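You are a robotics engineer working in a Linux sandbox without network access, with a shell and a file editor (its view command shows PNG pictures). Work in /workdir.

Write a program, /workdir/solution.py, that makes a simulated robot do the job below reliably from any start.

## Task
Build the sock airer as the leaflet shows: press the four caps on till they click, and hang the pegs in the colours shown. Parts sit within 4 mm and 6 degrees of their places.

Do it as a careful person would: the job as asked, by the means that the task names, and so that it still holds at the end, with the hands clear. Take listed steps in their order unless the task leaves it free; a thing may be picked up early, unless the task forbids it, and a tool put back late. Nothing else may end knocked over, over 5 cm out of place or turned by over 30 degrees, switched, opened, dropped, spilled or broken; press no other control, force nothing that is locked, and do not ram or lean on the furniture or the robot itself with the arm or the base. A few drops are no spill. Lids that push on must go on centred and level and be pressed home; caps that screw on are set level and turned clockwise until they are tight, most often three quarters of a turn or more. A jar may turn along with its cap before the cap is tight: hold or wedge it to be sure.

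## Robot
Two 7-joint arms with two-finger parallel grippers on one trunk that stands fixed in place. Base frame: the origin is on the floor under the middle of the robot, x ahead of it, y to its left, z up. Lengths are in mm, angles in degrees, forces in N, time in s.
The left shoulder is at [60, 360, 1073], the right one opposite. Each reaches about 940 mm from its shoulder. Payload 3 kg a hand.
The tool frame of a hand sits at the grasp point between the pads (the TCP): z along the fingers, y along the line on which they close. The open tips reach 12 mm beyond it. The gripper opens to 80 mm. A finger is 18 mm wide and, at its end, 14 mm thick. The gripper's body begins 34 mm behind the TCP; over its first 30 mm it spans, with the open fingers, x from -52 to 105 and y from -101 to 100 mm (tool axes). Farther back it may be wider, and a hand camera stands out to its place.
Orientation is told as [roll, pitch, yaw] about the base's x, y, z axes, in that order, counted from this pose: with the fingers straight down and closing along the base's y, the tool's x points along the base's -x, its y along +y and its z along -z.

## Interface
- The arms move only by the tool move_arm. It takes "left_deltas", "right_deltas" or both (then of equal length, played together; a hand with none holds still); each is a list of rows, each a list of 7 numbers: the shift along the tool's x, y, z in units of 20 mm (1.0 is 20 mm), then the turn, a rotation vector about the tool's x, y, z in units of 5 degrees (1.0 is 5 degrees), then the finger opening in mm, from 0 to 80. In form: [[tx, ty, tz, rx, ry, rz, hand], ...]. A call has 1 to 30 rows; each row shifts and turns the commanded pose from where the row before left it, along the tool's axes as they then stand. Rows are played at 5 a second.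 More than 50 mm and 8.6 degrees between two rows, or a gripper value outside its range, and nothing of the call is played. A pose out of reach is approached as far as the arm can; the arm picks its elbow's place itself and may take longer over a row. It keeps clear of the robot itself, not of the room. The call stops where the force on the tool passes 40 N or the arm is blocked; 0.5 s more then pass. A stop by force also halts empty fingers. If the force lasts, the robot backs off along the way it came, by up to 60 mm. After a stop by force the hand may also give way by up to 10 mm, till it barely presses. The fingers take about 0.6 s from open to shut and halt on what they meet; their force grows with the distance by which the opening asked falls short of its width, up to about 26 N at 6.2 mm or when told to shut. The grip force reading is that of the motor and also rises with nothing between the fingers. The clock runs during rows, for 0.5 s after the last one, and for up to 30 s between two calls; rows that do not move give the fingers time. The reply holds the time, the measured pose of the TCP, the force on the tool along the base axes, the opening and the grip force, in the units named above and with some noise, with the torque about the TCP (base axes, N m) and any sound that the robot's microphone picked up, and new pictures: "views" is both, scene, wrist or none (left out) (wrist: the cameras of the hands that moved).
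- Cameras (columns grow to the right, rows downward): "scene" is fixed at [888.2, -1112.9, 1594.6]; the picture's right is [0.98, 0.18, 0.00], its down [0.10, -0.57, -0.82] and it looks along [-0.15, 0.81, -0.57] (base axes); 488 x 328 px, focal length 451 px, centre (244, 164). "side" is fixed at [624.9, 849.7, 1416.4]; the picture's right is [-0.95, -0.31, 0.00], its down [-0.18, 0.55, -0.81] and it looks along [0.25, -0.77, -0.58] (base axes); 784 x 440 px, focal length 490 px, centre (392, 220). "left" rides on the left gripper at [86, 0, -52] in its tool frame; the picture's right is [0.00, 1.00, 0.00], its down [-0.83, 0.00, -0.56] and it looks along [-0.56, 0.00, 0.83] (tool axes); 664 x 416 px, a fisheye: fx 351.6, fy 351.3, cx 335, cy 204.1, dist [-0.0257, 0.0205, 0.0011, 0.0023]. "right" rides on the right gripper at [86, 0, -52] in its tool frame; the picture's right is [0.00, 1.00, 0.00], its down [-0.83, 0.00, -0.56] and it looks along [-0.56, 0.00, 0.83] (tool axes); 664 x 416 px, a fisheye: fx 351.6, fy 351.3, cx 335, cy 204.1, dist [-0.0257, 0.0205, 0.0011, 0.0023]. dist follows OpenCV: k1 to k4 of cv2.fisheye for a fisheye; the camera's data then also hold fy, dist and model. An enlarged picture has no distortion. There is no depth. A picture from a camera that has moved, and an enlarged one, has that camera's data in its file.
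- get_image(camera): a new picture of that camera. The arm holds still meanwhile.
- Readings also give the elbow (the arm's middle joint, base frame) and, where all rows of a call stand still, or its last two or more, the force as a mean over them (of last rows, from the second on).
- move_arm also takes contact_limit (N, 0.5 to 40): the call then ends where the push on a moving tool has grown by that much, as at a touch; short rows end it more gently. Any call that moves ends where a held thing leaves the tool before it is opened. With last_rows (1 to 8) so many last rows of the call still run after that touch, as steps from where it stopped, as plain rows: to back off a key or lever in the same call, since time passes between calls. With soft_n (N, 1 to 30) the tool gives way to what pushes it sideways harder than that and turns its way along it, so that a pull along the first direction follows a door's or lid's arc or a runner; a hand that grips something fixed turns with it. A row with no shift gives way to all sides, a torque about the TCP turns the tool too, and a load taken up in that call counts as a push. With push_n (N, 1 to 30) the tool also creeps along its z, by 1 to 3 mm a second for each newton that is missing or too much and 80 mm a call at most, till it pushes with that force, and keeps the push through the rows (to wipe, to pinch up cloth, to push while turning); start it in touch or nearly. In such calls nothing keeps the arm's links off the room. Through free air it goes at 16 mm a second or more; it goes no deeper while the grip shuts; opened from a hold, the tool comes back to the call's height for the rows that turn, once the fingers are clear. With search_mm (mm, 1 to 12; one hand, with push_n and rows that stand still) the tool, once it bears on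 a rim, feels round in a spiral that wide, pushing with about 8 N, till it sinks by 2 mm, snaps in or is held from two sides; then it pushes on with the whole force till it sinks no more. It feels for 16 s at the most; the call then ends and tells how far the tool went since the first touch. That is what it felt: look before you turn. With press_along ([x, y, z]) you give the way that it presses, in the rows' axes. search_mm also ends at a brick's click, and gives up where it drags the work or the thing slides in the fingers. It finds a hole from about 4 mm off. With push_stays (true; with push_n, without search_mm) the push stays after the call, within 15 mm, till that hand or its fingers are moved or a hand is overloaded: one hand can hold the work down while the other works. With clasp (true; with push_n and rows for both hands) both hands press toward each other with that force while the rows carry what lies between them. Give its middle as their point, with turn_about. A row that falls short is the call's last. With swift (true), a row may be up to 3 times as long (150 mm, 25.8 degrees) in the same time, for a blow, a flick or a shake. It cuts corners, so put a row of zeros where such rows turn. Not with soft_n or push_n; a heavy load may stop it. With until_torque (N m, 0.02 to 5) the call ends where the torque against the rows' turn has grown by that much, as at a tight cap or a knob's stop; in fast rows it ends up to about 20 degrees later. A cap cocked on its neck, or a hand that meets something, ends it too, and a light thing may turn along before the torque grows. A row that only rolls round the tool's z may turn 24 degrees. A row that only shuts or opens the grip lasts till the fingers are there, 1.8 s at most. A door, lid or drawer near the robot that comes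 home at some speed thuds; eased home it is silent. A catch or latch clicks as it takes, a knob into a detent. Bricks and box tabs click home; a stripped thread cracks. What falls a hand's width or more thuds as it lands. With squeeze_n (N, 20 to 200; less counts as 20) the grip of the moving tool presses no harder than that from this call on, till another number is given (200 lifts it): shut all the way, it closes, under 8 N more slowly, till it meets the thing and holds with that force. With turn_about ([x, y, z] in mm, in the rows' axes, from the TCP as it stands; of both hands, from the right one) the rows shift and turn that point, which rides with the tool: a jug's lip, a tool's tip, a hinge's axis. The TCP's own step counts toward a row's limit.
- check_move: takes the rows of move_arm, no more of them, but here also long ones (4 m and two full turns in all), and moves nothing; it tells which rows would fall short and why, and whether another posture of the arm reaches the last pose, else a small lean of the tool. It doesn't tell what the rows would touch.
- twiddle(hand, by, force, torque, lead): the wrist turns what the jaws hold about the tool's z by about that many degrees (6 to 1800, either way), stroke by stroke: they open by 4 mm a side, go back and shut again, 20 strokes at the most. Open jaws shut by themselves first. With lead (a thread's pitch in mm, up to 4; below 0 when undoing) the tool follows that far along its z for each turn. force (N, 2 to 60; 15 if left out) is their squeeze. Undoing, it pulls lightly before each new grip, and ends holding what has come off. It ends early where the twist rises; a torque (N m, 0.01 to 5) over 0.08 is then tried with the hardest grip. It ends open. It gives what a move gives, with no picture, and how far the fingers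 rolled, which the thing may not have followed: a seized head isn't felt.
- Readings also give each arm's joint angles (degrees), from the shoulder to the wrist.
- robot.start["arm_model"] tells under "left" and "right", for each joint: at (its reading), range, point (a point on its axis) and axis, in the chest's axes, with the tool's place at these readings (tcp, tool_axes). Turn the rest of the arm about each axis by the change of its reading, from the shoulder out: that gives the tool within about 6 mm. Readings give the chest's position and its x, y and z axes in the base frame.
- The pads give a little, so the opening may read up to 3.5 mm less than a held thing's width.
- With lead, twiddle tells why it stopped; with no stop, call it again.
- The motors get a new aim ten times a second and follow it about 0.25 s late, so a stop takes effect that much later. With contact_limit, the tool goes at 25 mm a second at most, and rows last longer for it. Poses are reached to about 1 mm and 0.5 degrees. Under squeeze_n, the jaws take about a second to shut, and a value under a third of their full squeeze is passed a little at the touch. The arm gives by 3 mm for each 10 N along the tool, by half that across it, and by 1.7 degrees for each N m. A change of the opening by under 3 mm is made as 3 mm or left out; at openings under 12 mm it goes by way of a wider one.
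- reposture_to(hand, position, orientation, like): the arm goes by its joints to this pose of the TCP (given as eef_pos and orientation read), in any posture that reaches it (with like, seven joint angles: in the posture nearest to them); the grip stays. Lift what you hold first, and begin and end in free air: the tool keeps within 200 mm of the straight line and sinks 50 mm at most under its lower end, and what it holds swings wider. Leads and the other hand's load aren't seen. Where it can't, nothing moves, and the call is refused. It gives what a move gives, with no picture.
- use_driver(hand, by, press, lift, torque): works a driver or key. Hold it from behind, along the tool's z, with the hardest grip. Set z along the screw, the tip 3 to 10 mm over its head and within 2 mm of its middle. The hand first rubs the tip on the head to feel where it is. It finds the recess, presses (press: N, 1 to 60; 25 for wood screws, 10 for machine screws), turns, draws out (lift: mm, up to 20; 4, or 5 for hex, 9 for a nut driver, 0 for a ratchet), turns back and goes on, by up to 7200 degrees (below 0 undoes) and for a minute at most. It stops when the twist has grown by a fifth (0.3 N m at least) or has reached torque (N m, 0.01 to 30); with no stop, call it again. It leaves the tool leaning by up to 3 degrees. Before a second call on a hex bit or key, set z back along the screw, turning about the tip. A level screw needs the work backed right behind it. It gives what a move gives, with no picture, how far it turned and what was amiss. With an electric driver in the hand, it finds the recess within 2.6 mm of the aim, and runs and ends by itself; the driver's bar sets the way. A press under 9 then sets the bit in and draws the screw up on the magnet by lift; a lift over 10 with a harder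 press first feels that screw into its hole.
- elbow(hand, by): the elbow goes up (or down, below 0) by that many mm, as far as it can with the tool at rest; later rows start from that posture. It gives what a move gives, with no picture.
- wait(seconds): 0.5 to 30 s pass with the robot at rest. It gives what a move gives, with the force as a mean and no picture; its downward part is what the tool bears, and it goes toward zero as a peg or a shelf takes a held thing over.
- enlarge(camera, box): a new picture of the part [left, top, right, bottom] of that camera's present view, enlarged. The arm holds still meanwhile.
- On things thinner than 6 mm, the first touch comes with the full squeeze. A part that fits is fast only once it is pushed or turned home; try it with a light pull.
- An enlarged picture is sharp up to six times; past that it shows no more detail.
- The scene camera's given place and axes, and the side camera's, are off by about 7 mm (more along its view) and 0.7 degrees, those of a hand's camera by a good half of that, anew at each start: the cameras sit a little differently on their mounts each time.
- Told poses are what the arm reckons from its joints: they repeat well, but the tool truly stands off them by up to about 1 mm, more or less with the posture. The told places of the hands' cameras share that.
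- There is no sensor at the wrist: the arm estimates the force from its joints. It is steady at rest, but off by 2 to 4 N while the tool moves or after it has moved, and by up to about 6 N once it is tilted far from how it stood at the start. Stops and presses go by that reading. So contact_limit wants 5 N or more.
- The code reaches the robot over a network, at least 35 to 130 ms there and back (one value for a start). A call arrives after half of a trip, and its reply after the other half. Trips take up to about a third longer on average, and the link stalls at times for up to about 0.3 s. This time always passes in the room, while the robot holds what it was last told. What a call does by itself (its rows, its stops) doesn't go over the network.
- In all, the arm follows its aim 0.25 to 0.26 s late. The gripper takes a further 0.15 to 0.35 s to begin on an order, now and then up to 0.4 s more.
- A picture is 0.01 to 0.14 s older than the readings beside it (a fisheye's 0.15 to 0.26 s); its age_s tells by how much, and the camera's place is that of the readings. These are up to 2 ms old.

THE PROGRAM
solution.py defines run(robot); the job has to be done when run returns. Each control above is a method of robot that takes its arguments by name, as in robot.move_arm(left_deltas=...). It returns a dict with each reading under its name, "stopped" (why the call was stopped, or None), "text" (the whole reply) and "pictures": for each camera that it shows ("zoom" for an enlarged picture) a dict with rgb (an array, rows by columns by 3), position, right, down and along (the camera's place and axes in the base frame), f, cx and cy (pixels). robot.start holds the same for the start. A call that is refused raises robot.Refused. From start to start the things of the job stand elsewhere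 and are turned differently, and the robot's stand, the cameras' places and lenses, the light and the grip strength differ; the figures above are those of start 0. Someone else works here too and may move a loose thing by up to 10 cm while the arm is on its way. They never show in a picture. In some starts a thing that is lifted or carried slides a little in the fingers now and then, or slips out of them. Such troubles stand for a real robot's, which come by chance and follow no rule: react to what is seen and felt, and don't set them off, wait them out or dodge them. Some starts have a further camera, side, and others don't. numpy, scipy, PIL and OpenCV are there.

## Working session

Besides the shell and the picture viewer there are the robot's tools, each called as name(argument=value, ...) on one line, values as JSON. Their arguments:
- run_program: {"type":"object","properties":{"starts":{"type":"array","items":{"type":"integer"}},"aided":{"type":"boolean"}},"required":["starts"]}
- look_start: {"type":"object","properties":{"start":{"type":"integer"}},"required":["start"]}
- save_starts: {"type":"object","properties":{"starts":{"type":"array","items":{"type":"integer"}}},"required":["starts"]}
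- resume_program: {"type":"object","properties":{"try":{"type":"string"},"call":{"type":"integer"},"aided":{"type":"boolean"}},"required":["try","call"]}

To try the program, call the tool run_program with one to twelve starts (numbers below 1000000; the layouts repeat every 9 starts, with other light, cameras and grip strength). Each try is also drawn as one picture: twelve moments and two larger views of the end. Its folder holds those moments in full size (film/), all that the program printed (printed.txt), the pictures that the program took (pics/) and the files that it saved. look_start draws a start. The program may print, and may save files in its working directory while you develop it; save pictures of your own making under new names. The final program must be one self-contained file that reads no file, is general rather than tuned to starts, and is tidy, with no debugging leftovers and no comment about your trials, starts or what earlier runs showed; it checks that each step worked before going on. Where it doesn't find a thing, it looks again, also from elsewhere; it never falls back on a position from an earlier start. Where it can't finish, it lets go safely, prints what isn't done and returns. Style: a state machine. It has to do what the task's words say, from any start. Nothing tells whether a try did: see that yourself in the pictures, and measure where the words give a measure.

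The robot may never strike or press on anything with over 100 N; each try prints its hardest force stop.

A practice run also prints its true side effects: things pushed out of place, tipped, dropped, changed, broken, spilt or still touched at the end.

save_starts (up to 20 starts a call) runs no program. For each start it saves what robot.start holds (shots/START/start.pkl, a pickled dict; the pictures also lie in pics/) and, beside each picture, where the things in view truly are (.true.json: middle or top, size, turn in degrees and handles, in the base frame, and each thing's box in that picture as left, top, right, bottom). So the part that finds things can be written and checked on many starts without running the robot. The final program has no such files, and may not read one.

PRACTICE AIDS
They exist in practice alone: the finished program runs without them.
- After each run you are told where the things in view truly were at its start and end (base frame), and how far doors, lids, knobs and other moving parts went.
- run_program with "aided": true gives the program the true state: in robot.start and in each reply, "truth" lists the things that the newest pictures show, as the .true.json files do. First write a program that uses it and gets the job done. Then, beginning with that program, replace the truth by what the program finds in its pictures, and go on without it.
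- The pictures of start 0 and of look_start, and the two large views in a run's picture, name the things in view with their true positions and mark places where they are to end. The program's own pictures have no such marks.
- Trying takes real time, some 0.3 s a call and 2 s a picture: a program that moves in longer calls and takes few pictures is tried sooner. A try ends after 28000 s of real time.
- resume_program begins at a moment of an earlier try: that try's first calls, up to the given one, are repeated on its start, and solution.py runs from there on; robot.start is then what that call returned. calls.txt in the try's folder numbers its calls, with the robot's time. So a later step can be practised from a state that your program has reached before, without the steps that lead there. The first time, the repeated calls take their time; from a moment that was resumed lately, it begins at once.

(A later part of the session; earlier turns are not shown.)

```bash
cd /workdir; cat src/f_finding.py src/g_scene.py
```

```text
# --------------------------------------------------------------------------
# Finding the parts on the table
# --------------------------------------------------------------------------

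CELL = 2.5
MAP_CORNER = np.array([470.0, -720.0])
MAP_SIZE = (264, 576)
MAP_CELLS = MAP_CORNER + CELL * np.moveaxis(np.indices(MAP_SIZE), 0, -1)
FLAT = (10, 10, 0.01, 0.01, 0.01, 6)       # the freedom of a part that lies on the table
FREE = (10, 10, 10, 8, 8, 8)
UPRIGHT = (10, 10, 0.01, 0.01, 0.01, 0.01)


def cells_of(points):
    """The map's row and column under each point."""
    cells = np.rint((np.asarray(points)[..., :2] - MAP_CORNER) / CELL).astype(int)
    return tuple(np.moveaxis(np.clip(cells, 0, np.subtract(MAP_SIZE, 1)), -1, 0))


class Sight:
    """A view's tones, and how far it sees before the hand or a known thing is in the way."""

    def __init__(self, view, blockers):
        self.view, self.tone = view, view.tone_image(0.7)
        pixels = np.dstack(np.meshgrid(*[np.arange(1, n, 3) for n in view.size]))
        self.rays = view.rays(pixels)
        self.range = self.range_to(view.hand + list(blockers))

    def range_to(self, boxes):
        hits = Boxes(boxes).first_hit(self.view.eye, self.rays.reshape(-1, 3), 1.5)
        return hits.reshape(self.rays.shape[:2]).astype(np.float32)

    def at(self, image, pixels):
        """The nearest values in an image of any scale."""
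        columns, rows = np.moveaxis(np.clip((pixels + 0.5) / self.view.size, 0, 0.9999), -1, 0)
        return image[(rows * image.shape[0]).astype(int), (columns * image.shape[1]).astype(int)]

    def sees(self, points, pixels):
        in_front = np.linalg.norm(points - self.view.eye, axis=-1) < self.at(self.range, pixels) + 2
        return in_front & self.view.frames(pixels, 1)

    def weight(self, points, pixels):
        """How much this view's word counts at these points."""
        offsets = self.view.eye - points
        return self.sees(points, pixels) * (400 * np.maximum(offsets[..., 2], 0) / np.sum(offsets ** 2, axis=-1)) ** 3


class TableMap:
    """The table as seen from straight above, put together from several views."""

    def __init__(self, views, blockers=()):
        self.views, self.blockers = views, list(blockers)
        self.sights = [Sight(view, blockers) for view in views]
        self.levels = {}
        self.seen = self.weight() > 1e-3
        self.bare = opened(self.seen & (self.colour("table", TABLE) > 0.3), 9)
        if not self.bare.any():
            raise Trouble("the table is not in view")
        _, labels = cv2.connectedComponents(opened(self.bare | ~self.seen, 5))
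        self.bare &= labels == np.bincount(labels[self.bare > 0]).argmax()
        self.table = cv2.fillConvexPoly(np.zeros(MAP_SIZE, np.uint8), cv2.convexHull(cv2.findNonZero(self.bare)), 1)

    def level(self, z):
        """For each view, the tones on this level and how much they count."""
        if z not in self.levels:
            points = np.dstack([MAP_CELLS, np.full(MAP_SIZE, z)])
            self.levels[z] = []
            for sight in self.sights:
                pixels = sight.view.pixels(points)
                tone, weight = sight.view.sample(pixels, sight.tone), sight.weight(points, pixels)
                self.levels[z].append((tone, weight.astype(np.float32)))
        return self.levels[z]

    def weight(self, z=TABLE):
        return sum(weight for _, weight in self.level(z))

    def colour(self, name, z):
        return sum(likeness(tone, name) * weight for tone, weight in self.level(z)) / (self.weight(z) + 1e-9)

    def guesses(self, kind, colour, resting, count):
        """The poses at which the part's footprint best covers its colour."""
        corners = place(resting, SHAPES[kind].corners)
        standing = kind == "peg" and resting[2, 2] > 0.9
        level = TABLE + (corners[:, 2].max() - 8 if standing else min(corners[:, 2].max() * 0.6, 10))
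        picture = self.colour(colour, round(level)).astype(np.float32)
        reach = int(np.linalg.norm(corners[:, :2], axis=1).max() / CELL) + 7
        is_round = kind in ("cap", "peg") and abs(resting[2, 2]) > 0.9
        yaws = [0] if is_round else np.arange(-90, 90, min(30, 180 / round(reach / 1.4)))
        scores = []
        for yaw in yaws:
            hull = cv2.convexHull(np.rint(16 * (corners @ turn(UP, yaw).T / CELL + reach)[:, 1::-1]).astype(np.int32))
            inside = cv2.fillConvexPoly(np.zeros((2 * reach + 1,) * 2, np.uint8), hull, 1, shift=4)
            away, depth = (cv2.distanceTransform(mask, cv2.DIST_L2, 3) for mask in (1 - inside, inside))
            core, fringe = depth > 1.2, (away > 1.5) & (away < 4.5)
            scores.append(cv2.filter2D(picture, -1, core / core.sum() - fringe / fringe.sum(), borderType=0))
        best, which = np.max(scores, axis=0) * self.table, np.argmax(scores, axis=0)
        peaks = np.argwhere((best == cv2.dilate(best, np.ones((9, 9), np.uint8))) & (best > 0.2))
        peaks = sorted(map(tuple, peaks), key=lambda cell: -best[cell])[:count]
        ends = (0,) if is_round or kind in ("base", "rail", "bar") else (0, 180)
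        return [flat_pose(*MAP_CELLS[cell], TABLE, yaws[which[cell]] + end) @ resting for cell in peaks for end in ends]

    def sight_weights(self, part):
        """How well each view shows the part."""
        return np.array([sight.weight(part.skin, sight.view.pixels(part.skin)).mean() for sight in self.sights])

    def examine(self, part, reach=7.0):
        """Fits the part in the views that show it well, and marks how sure it is, from 0 to 1."""
        weights = np.sqrt(self.sight_weights(part))
        chosen = [k for k in np.argsort(-weights)[:2] if weights[k] >= 0.4 * weights.max()]
        fits = [refit(part, self.views[k], reach, self.blockers) for k in chosen]
        marks = [(fit.support + coverage(self.views[k], visible_shape(part), fit.pose, part.colour, self.blockers)) / 2
                 for k, fit in zip(chosen, fits)]
        weights = weights[chosen] * [fit.seen for fit in fits] + 1e-9
        part.pose = fits[int(np.argmax(marks * weights))].pose
        return np.average(marks, weights=weights)

    def find(self, kind, colour, count, resting):
        """Parts of this kind with their marks; false ones may be among them."""
        parts = [Part(kind, colour, guess) for guess in self.guesses(kind, colour, resting, count + 4)]
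        return [(part, self.examine(part)) for part in parts]

    def cloud(self, colour, known):
        """The points in space that have this colour in every view that shows them, known parts aside."""
        cells = MAP_CELLS[::2, ::2][self.table[::2, ::2] > 0]
        heights = TABLE + np.arange(4, 240, 6)
        points = np.c_[np.repeat(cells, len(heights), axis=0), np.tile(heights, len(cells))]
        votes = np.zeros(len(points), int)
        for sight in self.sights:
            pixels = sight.view.pixels(points)
            alike = sight.at(cv2.dilate(likeness(sight.tone, colour), np.ones((3, 3), np.uint8)), pixels) > 0.3
            over_table = self.table[cells_of(sight.view.on_level(sight.view.pixels(sight.view.eye + sight.rays), TABLE))]
            telling = sight.at(over_table & (sight.range_to(known) > 2e3), pixels)
            seen = sight.sees(points, pixels)
            points, votes = points[alike | ~seen], (votes + (seen & telling))[alike | ~seen]
        return points[votes >= 2]

    def free_guesses(self, kind, points):
        """Poses of a part along the line that runs through most of these points."""
        shape, chance = SHAPES[kind], np.random.default_rng(0)
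        points = chance.permutation(points)[:1500]
        starts, ends = chance.choice(points, (2, 600))
        ways, offsets = unit(ends - starts), points - ((starts + ends) / 2)[:, None]
        along = np.einsum("kna,ka->kn", offsets, ways)
        within = (np.sum(offsets ** 2, axis=2) - along ** 2 < (shape.width / 2 + 3) ** 2) & (np.abs(along) < shape.length / 2)
        inliers = points[within[np.argmax(within.sum(1) * np.any(ways, axis=1))]]
        if len(inliers) < 5:
            return []
        centre = inliers.mean(0)
        way = np.linalg.svd(inliers - centre, full_matrices=False)[2][0]
        along = (points - centre) @ way
        along = along[np.sum((points - centre) ** 2, axis=1) - along ** 2 < (shape.width / 2 + 3) ** 2]
        low, high = np.percentile(along[np.abs(along) < shape.length], (1, 99))
        middles = {round(at / 8) * 8 for at in (low + shape.length / 2, (low + high) / 2, high - shape.length / 2)}
        lying = RESTING[kind][kind in ("cap", "peg")][:3, :3]
        level = turn(UP, heading(way)) @ turn(Y, angle_between(way, UP) - 90)
        spins = ([turn(X, roll) for roll in (0, -35, 35, 90)] if kind in ("rail", "bar") else
                 [turn(UP, end) @ turn(X, roll) for end in (0, 180) for roll in ((0, 45) if kind == "leg" else (0,))])
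        return [pose_of(centre + middle * way, level @ spin @ lying) @ pose_of(-shape.centre)
                for middle in middles for spin in spins]

    def examine_in_space(self, part, slack):
        """Fits the part in its best views at once, which tells its height too, and marks it."""
        weights = self.sight_weights(part)
        views = [self.views[k] for k in np.argsort(-weights)[:4] if weights[k] > 0.05 * weights.max()]
        if len(views) < 2:
            return 0.0
        shape = part.shape if part.askew else visible_shape(part)
        part.pose = fit_shape([(view, shape) for view in views], part.colour, part.pose, slack, 10,
                              blockers=self.blockers).pose
        fits = [fit_shape([(view, shape)], part.colour, part.pose, (0.5, 0.5, 0.5, 0.2, 0.2, 0.2), 1.5,
                          blockers=self.blockers) for view in views]
        marks = [fit.support + coverage(view, shape, part.pose, part.colour, self.blockers) for view, fit in zip(views, fits)]
        return np.average(marks, weights=[fit.seen + 1e-9 for fit in fits]) / 2

    def ground(self):
        """How far each cell is from the table's edge or the leaflet, and boxes round the leaflet."""
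        light = sum(tone[..., 2] * weight for tone, weight in self.level(TABLE)) > 0
        _, labels = cv2.connectedComponents(opened(self.table & self.seen & ~self.bare, 17))
        walls = []
        for label in np.flatnonzero(np.bincount(labels[light], minlength=1)[1:] * CELL ** 2 > 12000) + 1:
            cells = MAP_CELLS[labels == label]
            for y in np.arange(cells[:, 1].min(), cells[:, 1].max(), 50):
                xs = cells[np.abs(cells[:, 1] - y - 25) <= 25, 0]
                walls.append(box((xs.min(), xs.max() + 100), (y, y + 50), (TABLE, TABLE + LEAFLET_HEIGHT)))
        to_walls = Boxes(walls).distance(np.dstack([MAP_CELLS, np.full(MAP_SIZE, TABLE + 50)]))
        return np.clip(to_walls, 0, CELL * cv2.distanceTransform(self.table, cv2.DIST_L2, 5)), walls


def opened(mask, size):
    return cv2.morphologyEx(mask.astype(np.uint8), cv2.MORPH_OPEN, np.ones((size, size), np.uint8))


def commonest_tone(view):
    """The tone that most of the table has in this view."""
    points = grid(np.arange(600, 960, 8), np.arange(-550, 550, 8), (TABLE,))
    pixels = view.pixels(points)
    found = tones(view.sample(pixels[view.frames(pixels) & ~Boxes(view.hand).hide(view.eye, points, 2)]))
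    tone = np.median(found, axis=0)
    for _ in range(3):
        tone = np.median(found[np.linalg.norm(found[:, :2] - tone[:2], axis=1) < 0.15], axis=0)
    return tone


def visible_shape(part):
    return PEG_ABOVE_BLOCK if part.kind == "peg" and part.upright and not part.askew else part.shape


def refit(part, view, reach, blockers=()):
    """Fits a part that rests on the table or stands in the peg block."""
    slack = UPRIGHT if part.kind in ("cap", "peg") and abs(part.pose[2, 2]) > 0.9 else FLAT
    lengthwise = turn(UP, heading(part.pose[:3, part.shape.axis]))
    return fit_shape([(view, visible_shape(part))], part.colour, part.pose, slack, reach, lengthwise, blockers=blockers)


def overlap(a, b):
    """The larger share of either part that lies in the other."""
    return max(np.mean(Boxes(p.boxes).distance(place(q.pose, q.shape.core)) < 2.5) for p, q in ((a, b), (b, a)))


def block_round(pegs):
    """The peg block, as a box round the pegs that stand in it."""
    centre, size, yaw = cv2.minAreaRect(np.array([peg.pose[:2, 3] for peg in pegs], np.float32))
    half = np.r_[np.array(size) / 2 + BLOCK_MARGIN, BLOCK_HEIGHT / 2]
    return [(flat_pose(*centre, TABLE + BLOCK_HEIGHT / 2, yaw), half)]


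# --------------------------------------------------------------------------
# Reading the leaflet
# --------------------------------------------------------------------------

def plan_windows(view):
    """Windows round the teal patches on paper, the largest first: one is the plan from above."""
    tone = view.tone_image()
    paper = likeness(tone, "white") > 0.3
    _, _, stats, _ = cv2.connectedComponentsWithStats(opened(likeness(tone, "teal") > 0.5, 3))
    windows = []
    for left, top, width, height, area in sorted(stats[1:], key=lambda row: -row[4]):
        middle, half = np.array([left + width / 2, top + height / 2]), 0.85 * max(width, height) + 8
        low, high = np.maximum(middle - half, 0).astype(int), np.minimum(middle + half, view.size).astype(int)
        if area > 80 and paper[low[1]:high[1], low[0]:high[0]].mean() > 0.3:
            windows.append((*low, *high))
    return windows[:3]


def read_plan(view):
    """Each bar's peg colours from left to right, if this view shows the plan; else None."""
    tone = view.tone_image(1.5)
    inked = opened(tone[..., 2] < np.percentile(tone[..., 2], 85) - 0.35, 7)
    _, labels = cv2.connectedComponents(inked)
    label = labels[view.size[1] // 2, view.size[0] // 2]
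    if not label:
        return None
    pixels = np.argwhere(labels == label)[::5, ::-1].astype(np.float32)
    rays = view.rays(pixels)
    up_and_left = np.c_[np.arcsin(rays[:, 2]), np.arctan2(rays[:, 1], rays[:, 0])]
    signs = grid((1, -1), (1, -1))
    corners = pixels[np.argmax(up_and_left / up_and_left.std(0) @ signs.T, axis=0)]
    onto = cv2.getPerspectiveTransform((signs * (TRAY_HALF - 3)).astype(np.float32), corners)

    def colour_at(x, y):
        spots = cv2.perspectiveTransform(ring(4, 0, (x, y), 8)[None, :, :2], onto)[0]
        found = np.median(view.sample(spots, tone), axis=0)
        return max(COLOURS, key=lambda name: likeness(found, name))

    rows = {row: [colour_at(x, y) for y in PEG_HOLES] for row, x in ROWS.items()}
    has_caps = all(colour_at(x, y) == "teal" for x, y in signs * (SOCKET_X, SOCKET_Y))
    return rows if has_caps and set(rows["far"] + rows["near"]) <= set(PEG_COLOURS) else None


# --------------------------------------------------------------------------
# What is known about the table, and the leaflet's steps
# --------------------------------------------------------------------------

SURE, SURER = 0.5, 0.62     # the least mark of a part that rests as usual, and of one that has fallen over


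@dataclass(eq=False)
class Job:
    """One part to be fitted."""
    name: str
    kind: str
    colour: str
    seat: np.ndarray     # where the part belongs, in the base's frame
    on: tuple = ()       # the jobs whose parts carry this one
    part: Part = None    # the part, once it is on
    done: bool = False


def leaflet_jobs(peg_colours):
    """The leaflet's steps in order; peg_colours gives each bar's colours from left to right."""
    level = TRAY_FLOOR + LEG_SHOULDER
    legs = {(row, side): Job(f"{row} {side} leg", "leg", "white", pose_of((x, y, TRAY_FLOOR)))
            for side, y in SIDES.items() for row, x in ROWS.items()}
    rails = {side: Job(f"{side} rail", "rail", "grey", pose_of((0, y, level + SLAT / 2)),
                       (legs["far", side], legs["near", side])) for side, y in SIDES.items()}
    bars = {row: Job(f"{row} bar", "bar", "wood", flat_pose(x, 0, level + 1.5 * SLAT, 90),
                     (rails["left"], rails["right"])) for row, x in ROWS.items()}
    caps = [Job(f"{row} {side} cap", "cap", "teal", pose_of((x, SIDES[side], level + 2 * SLAT)), (bars[row],))
            for row, x in ROWS.items() for side in ("left", "right")]
    pegs = [Job(f"{colour} peg {k + 1} of the {row} bar", "peg", colour,
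                pose_of((x, y, level + 2 * SLAT - PEG_NECK)), (bars[row],))
            for row, x in ROWS.items() for k, (y, colour) in enumerate(zip(PEG_HOLES, peg_colours[row]))]
    return [*legs.values(), *rails.values(), *bars.values(), *caps, *pegs]


class Scene:
    def __init__(self):
        self.base = None
        self.loose, self.jobs = [], []
        self.block, self.backdrop = [], []
        self.ground = np.zeros(MAP_SIZE)      # how far each cell is from the table's edge or the leaflet

    @property
    def fitted(self):
        return [job.part for job in self.jobs if job.part]

    @property
    def airer(self):
        return [self.base] + self.fitted if self.base else []

    def boxes(self, *without):
        """All that stands on the table."""
        parts = [part for part in self.airer + self.loose if part not in without]
        return self.block + self.backdrop + [item for part in parts for item in part.boxes]

    def parts_for(self, job):
        return [part for part in self.loose if (part.kind, part.colour) == (job.kind, job.colour)]

    def move_base(self, pose):
        change = pose @ inverse(self.base.pose)
        for part in self.airer:
            part.pose = change @ part.pose

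    def goal(self, job, base=None):
        """Where the job's part has to go: as its supports stand, or on a base at that pose."""
        pose = (self.base.pose if base is None else base) @ job.seat
        if base is not None or not job.on or not all(support.part for support in job.on):
            return pose
        if len(job.on) == 1:
            bar = job.on[0].part.pose
            level = flat_pose(*bar[:2, 3], self.goal(job.on[0])[2, 3], heading(bar[:3, 0]))
            return level @ inverse(job.on[0].seat) @ job.seat
        pins = np.array([self.pin(job, support.part) for support in job.on])
        return flat_pose(*pins.mean(0)[:2], pose[2, 3], heading(pins[0] - pins[1]))

    def pin(self, job, part):
        """Where the pin for a slat stands on this leg, or in this rail."""
        if part.kind == "leg":
            return place(part.pose, (LEG_LENGTH - 15) * UP)
        holes = place(part.pose, grid((SOCKET_X, -SOCKET_X), (0,), (SLAT / 2,)))
        return min(holes, key=lambda hole: np.linalg.norm(hole - place(self.base.pose, job.seat[:3, 3])))

    def find_base(self, views):
        table = TableMap(views, [item for part in self.fitted for item in part.boxes])
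        found = table.find("base", "teal", 0, np.eye(4))
        if self.base:
            again = Part("base", "teal", self.base.pose)
            found.append((again, table.examine(again)))
        base, mark = max(found, key=lambda item: item[1], default=(None, 0))
        if mark < 0.4:
            raise Trouble("the base is not to be seen")
        yaw, before = heading(base.pose[:3, 0]), heading(self.base.pose[:3, 0]) if self.fitted else 0
        base.pose = flat_pose(*base.pose[:3, 3], before + wrapped(yaw - before, 180))
        self.base = self.base or base
        self.move_base(base.pose)

    def take_stock(self, views):
        """Finds the base and the loose parts anew; gives the kinds of those that are missing."""
        self.find_base(views)
        blockers = [item for part in self.airer for item in part.boxes]
        table = TableMap(views, blockers)
        wanted = Counter((job.kind, job.colour) for job in self.jobs if not job.part)
        self.loose = []
        for usual in (True, False):
            found = [item for (kind, colour), count in wanted.items() if count
                     for resting in (RESTING[kind][:1] if usual else RESTING[kind][1:])
                     for item in table.find(kind, colour, count, resting)]
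            for part, mark in sorted(found, key=lambda item: -item[1]):
                apart_from_all = all(overlap(part, other) < 0.3 for other in self.loose + self.airer)
                off_block = usual or Boxes(self.block).distance(part.centre) > 10
                if mark > (SURE if usual else SURER) and wanted[part.kind, part.colour] and apart_from_all and off_block:
                    wanted[part.kind, part.colour] -= 1
                    self.loose.append(part)
            self.locate_block()
        self.backdrop = []
        self.ground, self.backdrop = TableMap(views, [(pose, half + 3) for pose, half in self.boxes()]).ground()
        for part in [part for part in self.loose if self.ground[cells_of(part.centre)] == 0]:
            wanted[part.kind, part.colour] += 1
            self.loose.remove(part)
        return list(wanted.elements())

    def locate_block(self):
        pegs = [part for part in self.loose if part.kind == "peg" and part.upright]
        feet = np.array([peg.pose[:3, 3] for peg in pegs])
        if pegs and Boxes(self.block).distance(feet).max() > 0:
            self.block = block_round(pegs)
```

```bash
cd /workdir; cat src/h_planning.py
```

```text
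# --------------------------------------------------------------------------
# Choosing grasps, ways and viewpoints
# --------------------------------------------------------------------------

TIP_GAP = 1.8        # between the finger tips and what a part rests on
BACKED_OFF = pose_of(-45 * UP)      # the hand comes and goes along its fingers
LIFT = {"leg": 35.0, "rail": 30.0, "bar": 30.0, "cap": 30.0, "peg": 42.0}
SINK = {"leg": SOCKET_TOP - TRAY_FLOOR, "rail": LEG_LENGTH - LEG_SHOULDER, "bar": LEG_LENGTH - LEG_SHOULDER - SLAT,
        "cap": LEG_LENGTH - LEG_SHOULDER - 2 * SLAT, "peg": PEG_NECK}
HOVER = 16.0         # a part is lined up this far above the mouth of its seat
HOOK_GAP = 8.0       # between the fingers and the rim that they are to draw
AIRER_BULK = [box((-90, 90), (-145, 145), (0, 225))]
JAW_SLACKS = ((12, 0), (6, 4), (3, 10))      # how much wider than a part the fingers open, and at what cost
UNFIT = -1e3


def tip_reach(lean):
    """How high the TCP must be above a surface when the fingers lean by that much."""
    return TIP * abs(np.cos(np.radians(lean))) + FINGER_HALF * abs(np.sin(np.radians(lean))) + TIP_GAP


@dataclass
class Grasp:
    pose: np.ndarray     # the tool in the part's frame
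    cost: float
    width: float = None  # of the part there, if that is not its full width


def leaning(lean, camera_high=True):
    """Tool axes that come down from the +x side, closing along y."""
    return hand_axes(0, lean) if camera_high else hand_axes(180, -lean)


def slat_grasps(leans, offsets):
    return [Grasp(pose_of((offset, 0, tip_reach(lean) - SLAT / 2), hand_axes(0, lean)),
                  0.008 * lean ** 2 + 0.1 * abs(offset) + 2.0 * (lean < 0))
            for lean, offset in itertools.product(leans, offsets)]


def side_grasps(radius, leans, heights):
    """Grasps across a leg or shank; the lean counts from its axis."""
    return [Grasp(pose_of((tip_reach(90 - lean) - radius, 0, height), leaning(lean, camera_high)),
                  0.04 * abs(height - 85) + 0.03 * abs(lean - 65) + camera_high + 5.0 * (abs(height - 85) > 30))
            for lean, height, camera_high in itertools.product(leans, heights, (False, True))]


def knob_grasps(bottom, top):
    """Grasps on a cap or a peg's head, which may stand, lie or be upside down."""
    grasps = []
    for lean, camera_high in itertools.product((0, 10, 20, 30, 40, 50, 60, 90, 120, 135, 180), (True, False)):
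        out = tip_reach(90 - lean) - 10 if 45 <= lean <= 135 else 0
        height = bottom + tip_reach(lean) if lean < 90 else top - tip_reach(lean) if lean > 90 else (bottom + top) / 2
        steep = min(lean, 180 - lean)
        if camera_high or steep:
            grasps.append(Grasp(pose_of((out, 0, height), leaning(lean, camera_high)),
                                0.002 * steep ** 2 + 2.0 * (not camera_high)))
    return grasps


NEAR_MIDDLE = slat_grasps((-30, -15, 0, 10, 20, 30, 40), (-25, 0, 25))
GRASPS = {
    "leg": (side_grasps(8, (50, 55, 65, 75, 90, 100, 110, 120), (60, 75, 85, 100))
            + side_grasps(8, (70, 90, 110), (12, 35, 130, 162))),
    "rail": NEAR_MIDDLE + slat_grasps((-15, 0, 20), (-55, 55)),
    "bar": NEAR_MIDDLE + slat_grasps((-15, 0, 20), (-120, -100, -60, 60, 100, 120)),
    "cap": knob_grasps(1.2, CAP_HEIGHT), "peg": knob_grasps(PEG_NECK, PEG_LENGTH)}

# More grasps for parts in awkward places; they only serve to lay a part down elsewhere.
SPARE_GRASPS = {
    "leg": side_grasps(8, (37, 45, 130, 140), (35, 60, 85, 110, 135, 160)),
    "rail": slat_grasps((-45, 50), (-50, -25, 0, 25, 50)), "bar": slat_grasps((-45, 50), (-90, -45, 0, 45, 90)),
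    "cap": [Grasp(pose_of(CAP_HEIGHT / 2 * UP, turn(X, 90)) @ grasp.pose, grasp.cost + 2)
            for grasp in side_grasps(10, (40, 60, 90, 120, 140), (0,))],
    "peg": [Grasp(grasp.pose, grasp.cost, 11.8) for grasp in side_grasps(6, (38, 50, 70, 90, 110, 130, 142), (20, 38, 54))]}
SKEWS = (0, 25, -25, 50, -50)       # jaws that shut askew turn a lying part into line


def is_lying(kind, pose):
    return kind in ("rail", "bar") or abs(pose[2, 2]) < 0.7


def twists(kind, pose):
    """The turns of a part about itself that change nothing, and leave a way in for the grasps."""
    up = pose[2, :3]
    if kind in ("rail", "bar"):
        return np.array([pose_of(axes=turn(X, heading((up[2], -up[1]))) @ turn(UP, angle)) for angle in (0, 180)])
    angles = (heading(up),) if is_lying(kind, pose) else range(0, 360, 90 if kind == "leg" else 15)
    return np.array([pose_of(axes=turn(UP, angle)) for angle in angles])


def spread(tools, points):
    return points @ tools[..., :3, :3].swapaxes(-1, -2) + tools[..., None, :3, 3]


def ball_room(centres, radii, obstacles):
    """The least gap between any of the balls and the obstacles or the table."""
    return (np.minimum(obstacles.distance(centres), centres[..., 2] - TABLE) - radii).min(-1)


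def hand_balls(opening, held=None):
    """The hand and what it holds, with some air round the palm."""
    items = [finger_balls(opening), PALM_BALLS + (0, 0, 0, 3)]
    return np.vstack(items if held is None else items + [balls(held, 0)])


def hand_room(tools, opening, obstacles, held=None):
    bulk = hand_balls(opening, held)
    return ball_room(spread(tools, bulk[:, :3]), bulk[:, 3], obstacles)


def arm_room(arm, joints, obstacles):
    return ball_room(arm.kinematics.arm_balls(joints), arm.kinematics.link_balls[:, 3] + 5, obstacles)


def rate(arm, tools, opening, obstacles, rise, roomy=0.0):
    """Marks for working at these tool poses (UNFIT where the arm cannot), and the postures there.

    The hand has to get there from above, both straight down and along its fingers.
    """
    tools = np.asarray(tools)
    marks, postures = np.full(len(tools), UNFIT), np.zeros((len(tools), 7))
    wrists = spread(tools, np.array([[0, 0, -210.0]]))[:, 0]
    keep = np.flatnonzero((np.linalg.norm(wrists - arm.kinematics.shoulder, axis=1) < 790) & (tools[:, 2, 2] < 0.05))
    keep = keep[hand_room(tools[keep], opening, obstacles) > roomy - 0.5]
    back, room = tools @ BACKED_OFF, np.full(len(tools), np.inf)
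    stages = [raised(tools, 6), (raised(tools, 6) + back) / 2, back]
    for stage in stages + [raised(poses, by) for by in (30, 65, 100, 135, 170) for poses in (tools, back)]:
        room[keep] = np.minimum(room[keep], hand_room(stage[keep], opening, obstacles))
        keep = keep[room[keep] > 0.3]
    if len(keep):
        joints, margins = arm.kinematics.solve(tools[keep])
        for stage in (raised(tools, rise), back):
            margins = np.minimum(margins, arm.kinematics.solve(stage[keep], joints, 12)[1])
        room = np.minimum(room[keep], arm_room(arm, joints, obstacles))
        quality = 4 * np.sqrt(np.clip(margins, 0, 16)) + 6 * np.sqrt(np.clip(room, 0, 7))
        marks[keep], postures[keep] = np.where((margins > 0) & (room > 0.3), quality, UNFIT), joints
    return marks, postures


def seconds_between(a, b):
    """Roughly how long the arm needs between postures, in seconds."""
    return (np.abs(a - b) / (40, 40, 60, 40, 70, 50, 45)).max(-1)


@dataclass
class Holds:
    """The ways of one arm to hold a part at one pose, by grasp and twist."""
    grasps: list
    twists: np.ndarray
    marks: np.ndarray
    postures: np.ndarray
    openings: np.ndarray

    def best(self):
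        return self.marks.max(1)

    @property
    def costs(self):
        return np.array([grasp.cost for grasp in self.grasps])


def holds_at(arm, kind, pose, grasps, obstacles, rise, skew=0):
    grips = np.array([grasp.pose for grasp in grasps])[:, None]
    tools = pose @ twists(kind, pose) @ grips
    tools[..., :3, :3] = turn(UP, skew) @ tools[..., :3, :3]
    in_line, size = tools @ np.linalg.inv(grips), tools.shape[:2]
    width = (SHAPES[kind].width + 2 * FINGER_HALF * abs(np.sin(np.radians(skew)))) / np.cos(np.radians(skew))
    marks, postures, openings = np.full(size, UNFIT), np.zeros((*size, 7)), np.zeros(size)
    for slack, cost in JAW_SLACKS:
        if marks.max() < 27:
            tried, tried_postures = rate(arm, tools.reshape(-1, 4, 4), width + slack, obstacles, rise)
            better = tried.reshape(size) - cost > marks
            marks[better], postures[better] = tried[better.ravel()] - cost, tried_postures[better.ravel()]
            openings[better] = width + slack
    if skew:
        marks[obstacles.distance(spread(in_line, SHAPES[kind].core)).min(-1) < 4] = UNFIT
    return Holds(grasps, inverse(pose) @ in_line, marks, postures, openings)


@dataclass
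class Transfer:
    """A part's way from where it lies to its seat (with a job) or to a spot on the table."""
    mark: float
    arm: Arm
    part: Part
    grasp: Grasp
    first_twist: np.ndarray
    last_twist: np.ndarray
    first_opening: float
    last_opening: float
    job: Job = None
    spot: np.ndarray = None
    origin: np.ndarray = None

    @property
    def pick(self):
        return self.part.pose @ self.first_twist @ self.grasp.pose


def best_transfer(arm, part, first, last, costs):
    """The best grasp that suits both ends, or None."""
    marks = first.marks[:, :, None] + last.marks[:, None, :] - np.asarray(costs)[:, None, None]
    marks -= seconds_between(first.postures[:, :, None], last.postures[:, None, :])
    marks -= 0.5 * seconds_between(first.postures, arm.joints)[:, :, None]
    g, a, b = np.unravel_index(np.argmax(marks), marks.shape)
    if marks[g, a, b] < UNFIT / 2:
        return None
    return Transfer(marks[g, a, b], arm, part, first.grasps[g], first.twists[g, a], last.twists[g, b],
                    first.openings[g, a], last.openings[g, b])


def suits_seat(kind, grasp):
    """A slat has to be held near its middle, and a leg so that the camera sees its socket."""
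    if kind == "leg":
        return 0 < place(inverse(grasp.pose), -25 * UP)[0] < 80 and 55 < grasp.pose[2, 3] < 105
    return abs(grasp.pose[0, 3]) < 30


def seat_costs(kind, grasps):
    return [grasp.cost if suits_seat(kind, grasp) else 1e4 for grasp in grasps]


def top(transfers):
    return max(filter(None, transfers), key=lambda transfer: transfer.mark, default=None)


class Planner:
    def __init__(self, scene, arms):
        self.scene, self.arms = scene, arms

    def picks(self, arm, part, grasps, skew=0, more=()):
        obstacles = Boxes(self.scene.boxes(part) + list(more))
        return holds_at(arm, part.kind, part.pose, grasps, obstacles, LIFT[part.kind], skew)

    def seats(self, arm, job, base=None):
        obstacles = Boxes(self.scene.boxes() if base is None else [])
        return holds_at(arm, job.kind, self.scene.goal(job, base), GRASPS[job.kind], obstacles,
                        SINK[job.kind] + HOVER)

    def direct(self, job, parts):
        """The best way to bring one of these parts straight to the job's seat."""
        grasps, found = GRASPS[job.kind], []
        for arm in self.arms:
            last = self.seats(arm, job)
            if last.best().max() > UNFIT:
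                found += [best_transfer(arm, part, self.picks(arm, part, grasps), last, seat_costs(job.kind, grasps))
                          for part in parts]
        transfer = top(found)
        if transfer:
            transfer.job = job
        return transfer

    def roomiest_opening(self, transfer):
        """The opening that keeps the fingers farthest from both the part and its neighbours."""
        width, obstacles = transfer.part.shape.width, Boxes(self.scene.boxes(transfer.part))
        rooms = {width + slack: min(slack / 2, (obstacles.distance(spread(transfer.pick, fingers[:, :3])) - fingers[:, 3]).min())
                 for slack in (3, 6, 9, 12) for fingers in [finger_balls(width + slack)]}
        opening = max(rooms, key=rooms.get)
        if rooms[opening] < -0.5:
            raise Trouble(f"there is no room for the fingers beside the {transfer.part.kind}")
        return opening

    def spots(self, part, resting, obstacles, near):
        """Free places on the table for a part, the roomy and near ones first."""
        yaws = (0,) if part.kind in ("cap", "peg") and abs(resting[2, 2]) > 0.9 else range(0, 360, 30)
        yaws = [yaw for yaw in yaws if yaw < 180 or part.kind not in ("rail", "bar")]
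        places = grid(np.arange(630, 880, 35), np.arange(-595, 600, 35), yaws)
        poses = np.array([flat_pose(x, y, TABLE, yaw) @ resting for x, y, yaw in places])
        skins = spread(poses, part.shape.skin[:: 1 + len(part.shape.skin) // 40])
        room = np.minimum(self.scene.ground[cells_of(skins)].min(1), obstacles.distance(skins).min(1))
        costs = np.linalg.norm(places[:, :2] - near[:2], axis=1) / 80 - np.minimum(room, 45) / 6
        order = [k for k in np.argsort(costs) if room[k] > 14]
        return poses[order], costs[order]

    def relay(self, job, parts, keep_out=(), base=None):
        """The best way to lay one of these parts down where it can be taken on to the job's seat."""
        kind = job.kind
        onward = {arm: self.seats(arm, job, base).best() - seat_costs(kind, GRASPS[kind]) for arm in self.arms}
        attempts = [(GRASPS[kind], 0)] + [(GRASPS[kind] + SPARE_GRASPS[kind], skew) for skew in SKEWS]
        for grasps, skew in attempts:
            firsts = [(arm, part, self.picks(arm, part, grasps, skew))
                      for arm in self.arms for part in parts if not skew or is_lying(kind, part.pose)]
            firsts.sort(key=lambda item: -(item[2].best() - item[2].costs).max())
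            for (arm, part, first), resting in itertools.product(firsts[:3], LAID_DOWN[kind]):
                obstacles = Boxes(self.scene.boxes(part) + list(keep_out))
                transfer = self.by_way_of(arm, part, first, resting, obstacles, onward)
                if transfer:
                    return transfer
        return None

    def best_at_spots(self, arm, kind, spots, grasps, marks, obstacles):
        """For each spot, the best total of the arm's better grasps, which come with these marks."""
        turns = twists(kind, spots[0])
        turns, grips = turns[:: 1 + len(turns) // 8, None], np.array([grasp.pose for grasp in grasps])
        opening = SHAPES[kind].width + 12
        possible = hand_room(spots[0] @ turns @ grips, opening, Boxes([])).max(0) > 0
        chosen = [g for g in np.argsort(-marks) if marks[g] > UNFIT / 2 and possible[g]][:8]
        if not chosen:
            return np.full(len(spots), UNFIT)
        tools = spots[:, None, None] @ turns @ grips[chosen]
        there, _ = rate(arm, tools.reshape(-1, 4, 4), opening, obstacles, LIFT[kind])
        return (there.reshape(tools.shape[:3]) + marks[chosen]).max((1, 2))

    def by_way_of(self, arm, part, first, resting, obstacles, onward):
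        kind, marks = part.kind, first.best() - first.costs
        if marks.max() < UNFIT / 2:
            return None
        spots, spot_costs = self.spots(part, resting, obstacles, part.centre)
        totals = np.full(len(spots), UNFIT)
        perfect = marks.max() + max(later.max() for later in onward.values()) + 60
        for start in range(0, min(len(spots), 600), 50):
            batch = slice(start, start + 50)
            totals[batch] = self.best_at_spots(arm, kind, spots[batch], first.grasps, marks, obstacles)
            if totals[batch].max() > UNFIT / 2:
                totals[batch] += np.max([self.best_at_spots(other, kind, spots[batch], GRASPS[kind], later, obstacles)
                                         for other, later in onward.items()], axis=0)
            if totals.max() > perfect - 2 - start / 25:
                break
        if not len(spots) or totals.max() < UNFIT / 2:
            return None
        spot = spots[np.argmax(totals - spot_costs)]
        last = holds_at(arm, kind, spot, first.grasps, obstacles, LIFT[kind])
        transfer = best_transfer(arm, part, first, last, first.costs)
        if transfer:
            transfer.spot = spot
        return transfer

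    def viewpoint(self, point, distance, arms, hiding, yaws=range(0, 360, 30)):
        """An arm and a pose from which its camera sees the point from about that far."""
        obstacles, choices = Boxes(self.scene.boxes()), []
        angles = grid(yaws, (-15, 0, 15, 30), (1, 1.3, 1.7))
        for arm in arms:
            aims = [arm.mount[:3, 3] + share * distance * unit(arm.mount[:3, 2] + 0.1 * X) for share in angles[:, 2]]
            tools = np.array([pose_of(point, hand_axes(yaw, lean)) @ pose_of(-aim)
                              for (yaw, lean, _), aim in zip(angles, aims)])
            marks, postures = rate(arm, tools, arm.opening, obstacles, 0, roomy=12)
            marks -= seconds_between(postures, arm.joints) + 12 * angles[:, 2] + 4 * arm.parked
            for k in np.argsort(-marks)[:12]:
                hidden = Boxes(hiding).hide(place(tools[k], arm.mount[:3, 3]), point + ring(10, 0, count=6)).mean()
                choices.append((marks[k] - 40 * hidden, arm, tools[k]))
        mark, arm, tool = max(choices, key=lambda choice: choice[0])
        if mark < UNFIT / 2:
            raise Trouble("there is no place to look from")
        return arm, tool

    def route(self, arm, target):
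        """A clear way for the hand, with what it holds, to the target."""
        kinematics, obstacles = arm.kinematics, Boxes(self.scene.boxes(arm.load))
        held = place(arm.hold, arm.load.shape.skin) if arm.load else None
        (posture, _), end_margins = kinematics.solve([target, arm.pose], [kinematics.first_guess(target[None])[0], arm.joints])
        count = int(np.clip(seconds_between(arm.joints, posture) * 8, 6, 40))
        shares = np.linspace(0, 1, count)
        postures = arm.joints + shares[:, None] * (posture - arm.joints)
        curve = kinematics.links(postures)[-1] @ kinematics.tool
        curve = np.array([between(arm.pose @ inverse(curve[0]) @ pose, target @ inverse(curve[-1]) @ pose, share)
                          for pose, share in zip(curve, shares)])

        def room(poses):
            return hand_room(np.array(poses), arm.opening, obstacles, held)

        def free_rises(pose):
            rises = np.arange(0, 250, 10)
            rooms = room([raised(pose, rise) for rise in rises])
            free = np.minimum.accumulate(rooms) > min(rooms[0] - 0.5, 3)
            return [rise for rise, ok in zip(rises, free) if ok and rise in (0, 30, 60, 100, 160, 240)]

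        end_rooms = room([arm.pose, target])
        ways = grid(free_rises(arm.pose), free_rises(target), (0, 40, 90, 160), (0, 70, 150))
        for wanted in (28, 14):
            for first, last, hump, draw_in in sorted(ways, key=lambda way: way @ (1, 1, 0.8, 2.5)):
                way, bulge = curve.copy(), 4 * shares * (1 - shares)
                way[:, 2, 3] += first + (last - first) * shares + hump * bulge
                way[:, 0, 3] -= draw_in * bulge
                from_ends = np.linalg.norm(way[:, None, :3, 3] - [arm.pose[:3, 3], target[:3, 3]], axis=2)
                if np.any(room(way) < np.minimum(wanted, (end_rooms - 1 + 0.2 * from_ends).min(1))):
                    continue
                joints, margins = kinematics.solve(way, postures, 10)
                if margins.min() > min(end_margins[1], 0) - 3 and arm_room(arm, joints[1:], obstacles).min() > 0:
                    return [*way, target]
        raise Trouble(f"there is no clear way for the {arm.name} arm")

    def laying_aside(self, parts, keep_out, base):
        for part in parts:
            job = next(job for job in self.scene.jobs if part in self.scene.parts_for(job))
            transfer = self.relay(job, [part], keep_out, base)
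            if transfer:
                return transfer
        return None

    def clearing(self, site):
        """The transfer that takes a part out of the base's way to the site, or None if the way is free."""
        half = np.r_[TRAY_HALF + 12, 20]
        sweep = [(raised(between(self.scene.base.pose, site, share), 20), half) for share in np.linspace(0, 1, 6)]
        in_the_way = [part for part in self.scene.loose if Boxes(sweep).distance(part.skin).min() < 0]
        in_the_way.sort(key=lambda part: part.kind == "bar")
        transfer = self.laying_aside(in_the_way, sweep + placed_boxes(site, AIRER_BULK), site)
        if in_the_way and not transfer:
            raise Trouble("the base's way cannot be cleared")
        return transfer

    def unwedging(self):
        """The transfer that lays aside a cap which the built airer would shut in, or None."""
        base = self.scene.base.pose
        bulk = placed_boxes(base, AIRER_BULK)
        shut_in = [part for part in self.scene.loose if part.kind == "cap"
                   and max(self.picks(arm, part, GRASPS["cap"], more=bulk).marks.max() for arm in self.arms) < 24]
        return self.laying_aside(shut_in, bulk, base)

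    def hook(self, site):
        """How to draw the base toward the site by the inside of a rim: arm, and tool in the base's frame."""
        base = self.scene.base
        way = unit(site[:3, 3] - base.pose[:3, 3]) @ base.pose[:3, :3]
        side = 90 * round(heading(way) / 90)
        reach = np.abs(direction(side)[:2]) @ TRAY_HALF - 3 - HOOK_GAP - FINGER_HALF
        hooks = np.array([flat_pose(0, 0, 0, side) @ pose_of((reach, 0, TRAY_FLOOR + tip_reach(lean) + 0.5), axes)
                          for lean in (0, 10, 20, 30) for axes in (hand_axes(0, lean), hand_axes(180, -lean))])
        choices = []
        for arm in self.arms:
            marks, postures = rate(arm, base.pose @ hooks, 80, Boxes(self.scene.boxes()), 30)
            marks += rate(arm, site @ hooks, 80, Boxes(self.scene.boxes(*self.scene.airer)), 30)[0]
            choices += zip(marks - seconds_between(postures, arm.joints), itertools.repeat(arm), hooks)
        mark, arm, hook = max(choices, key=lambda choice: choice[0])
        return (arm, hook, direction(side)) if mark > UNFIT / 2 else None
```

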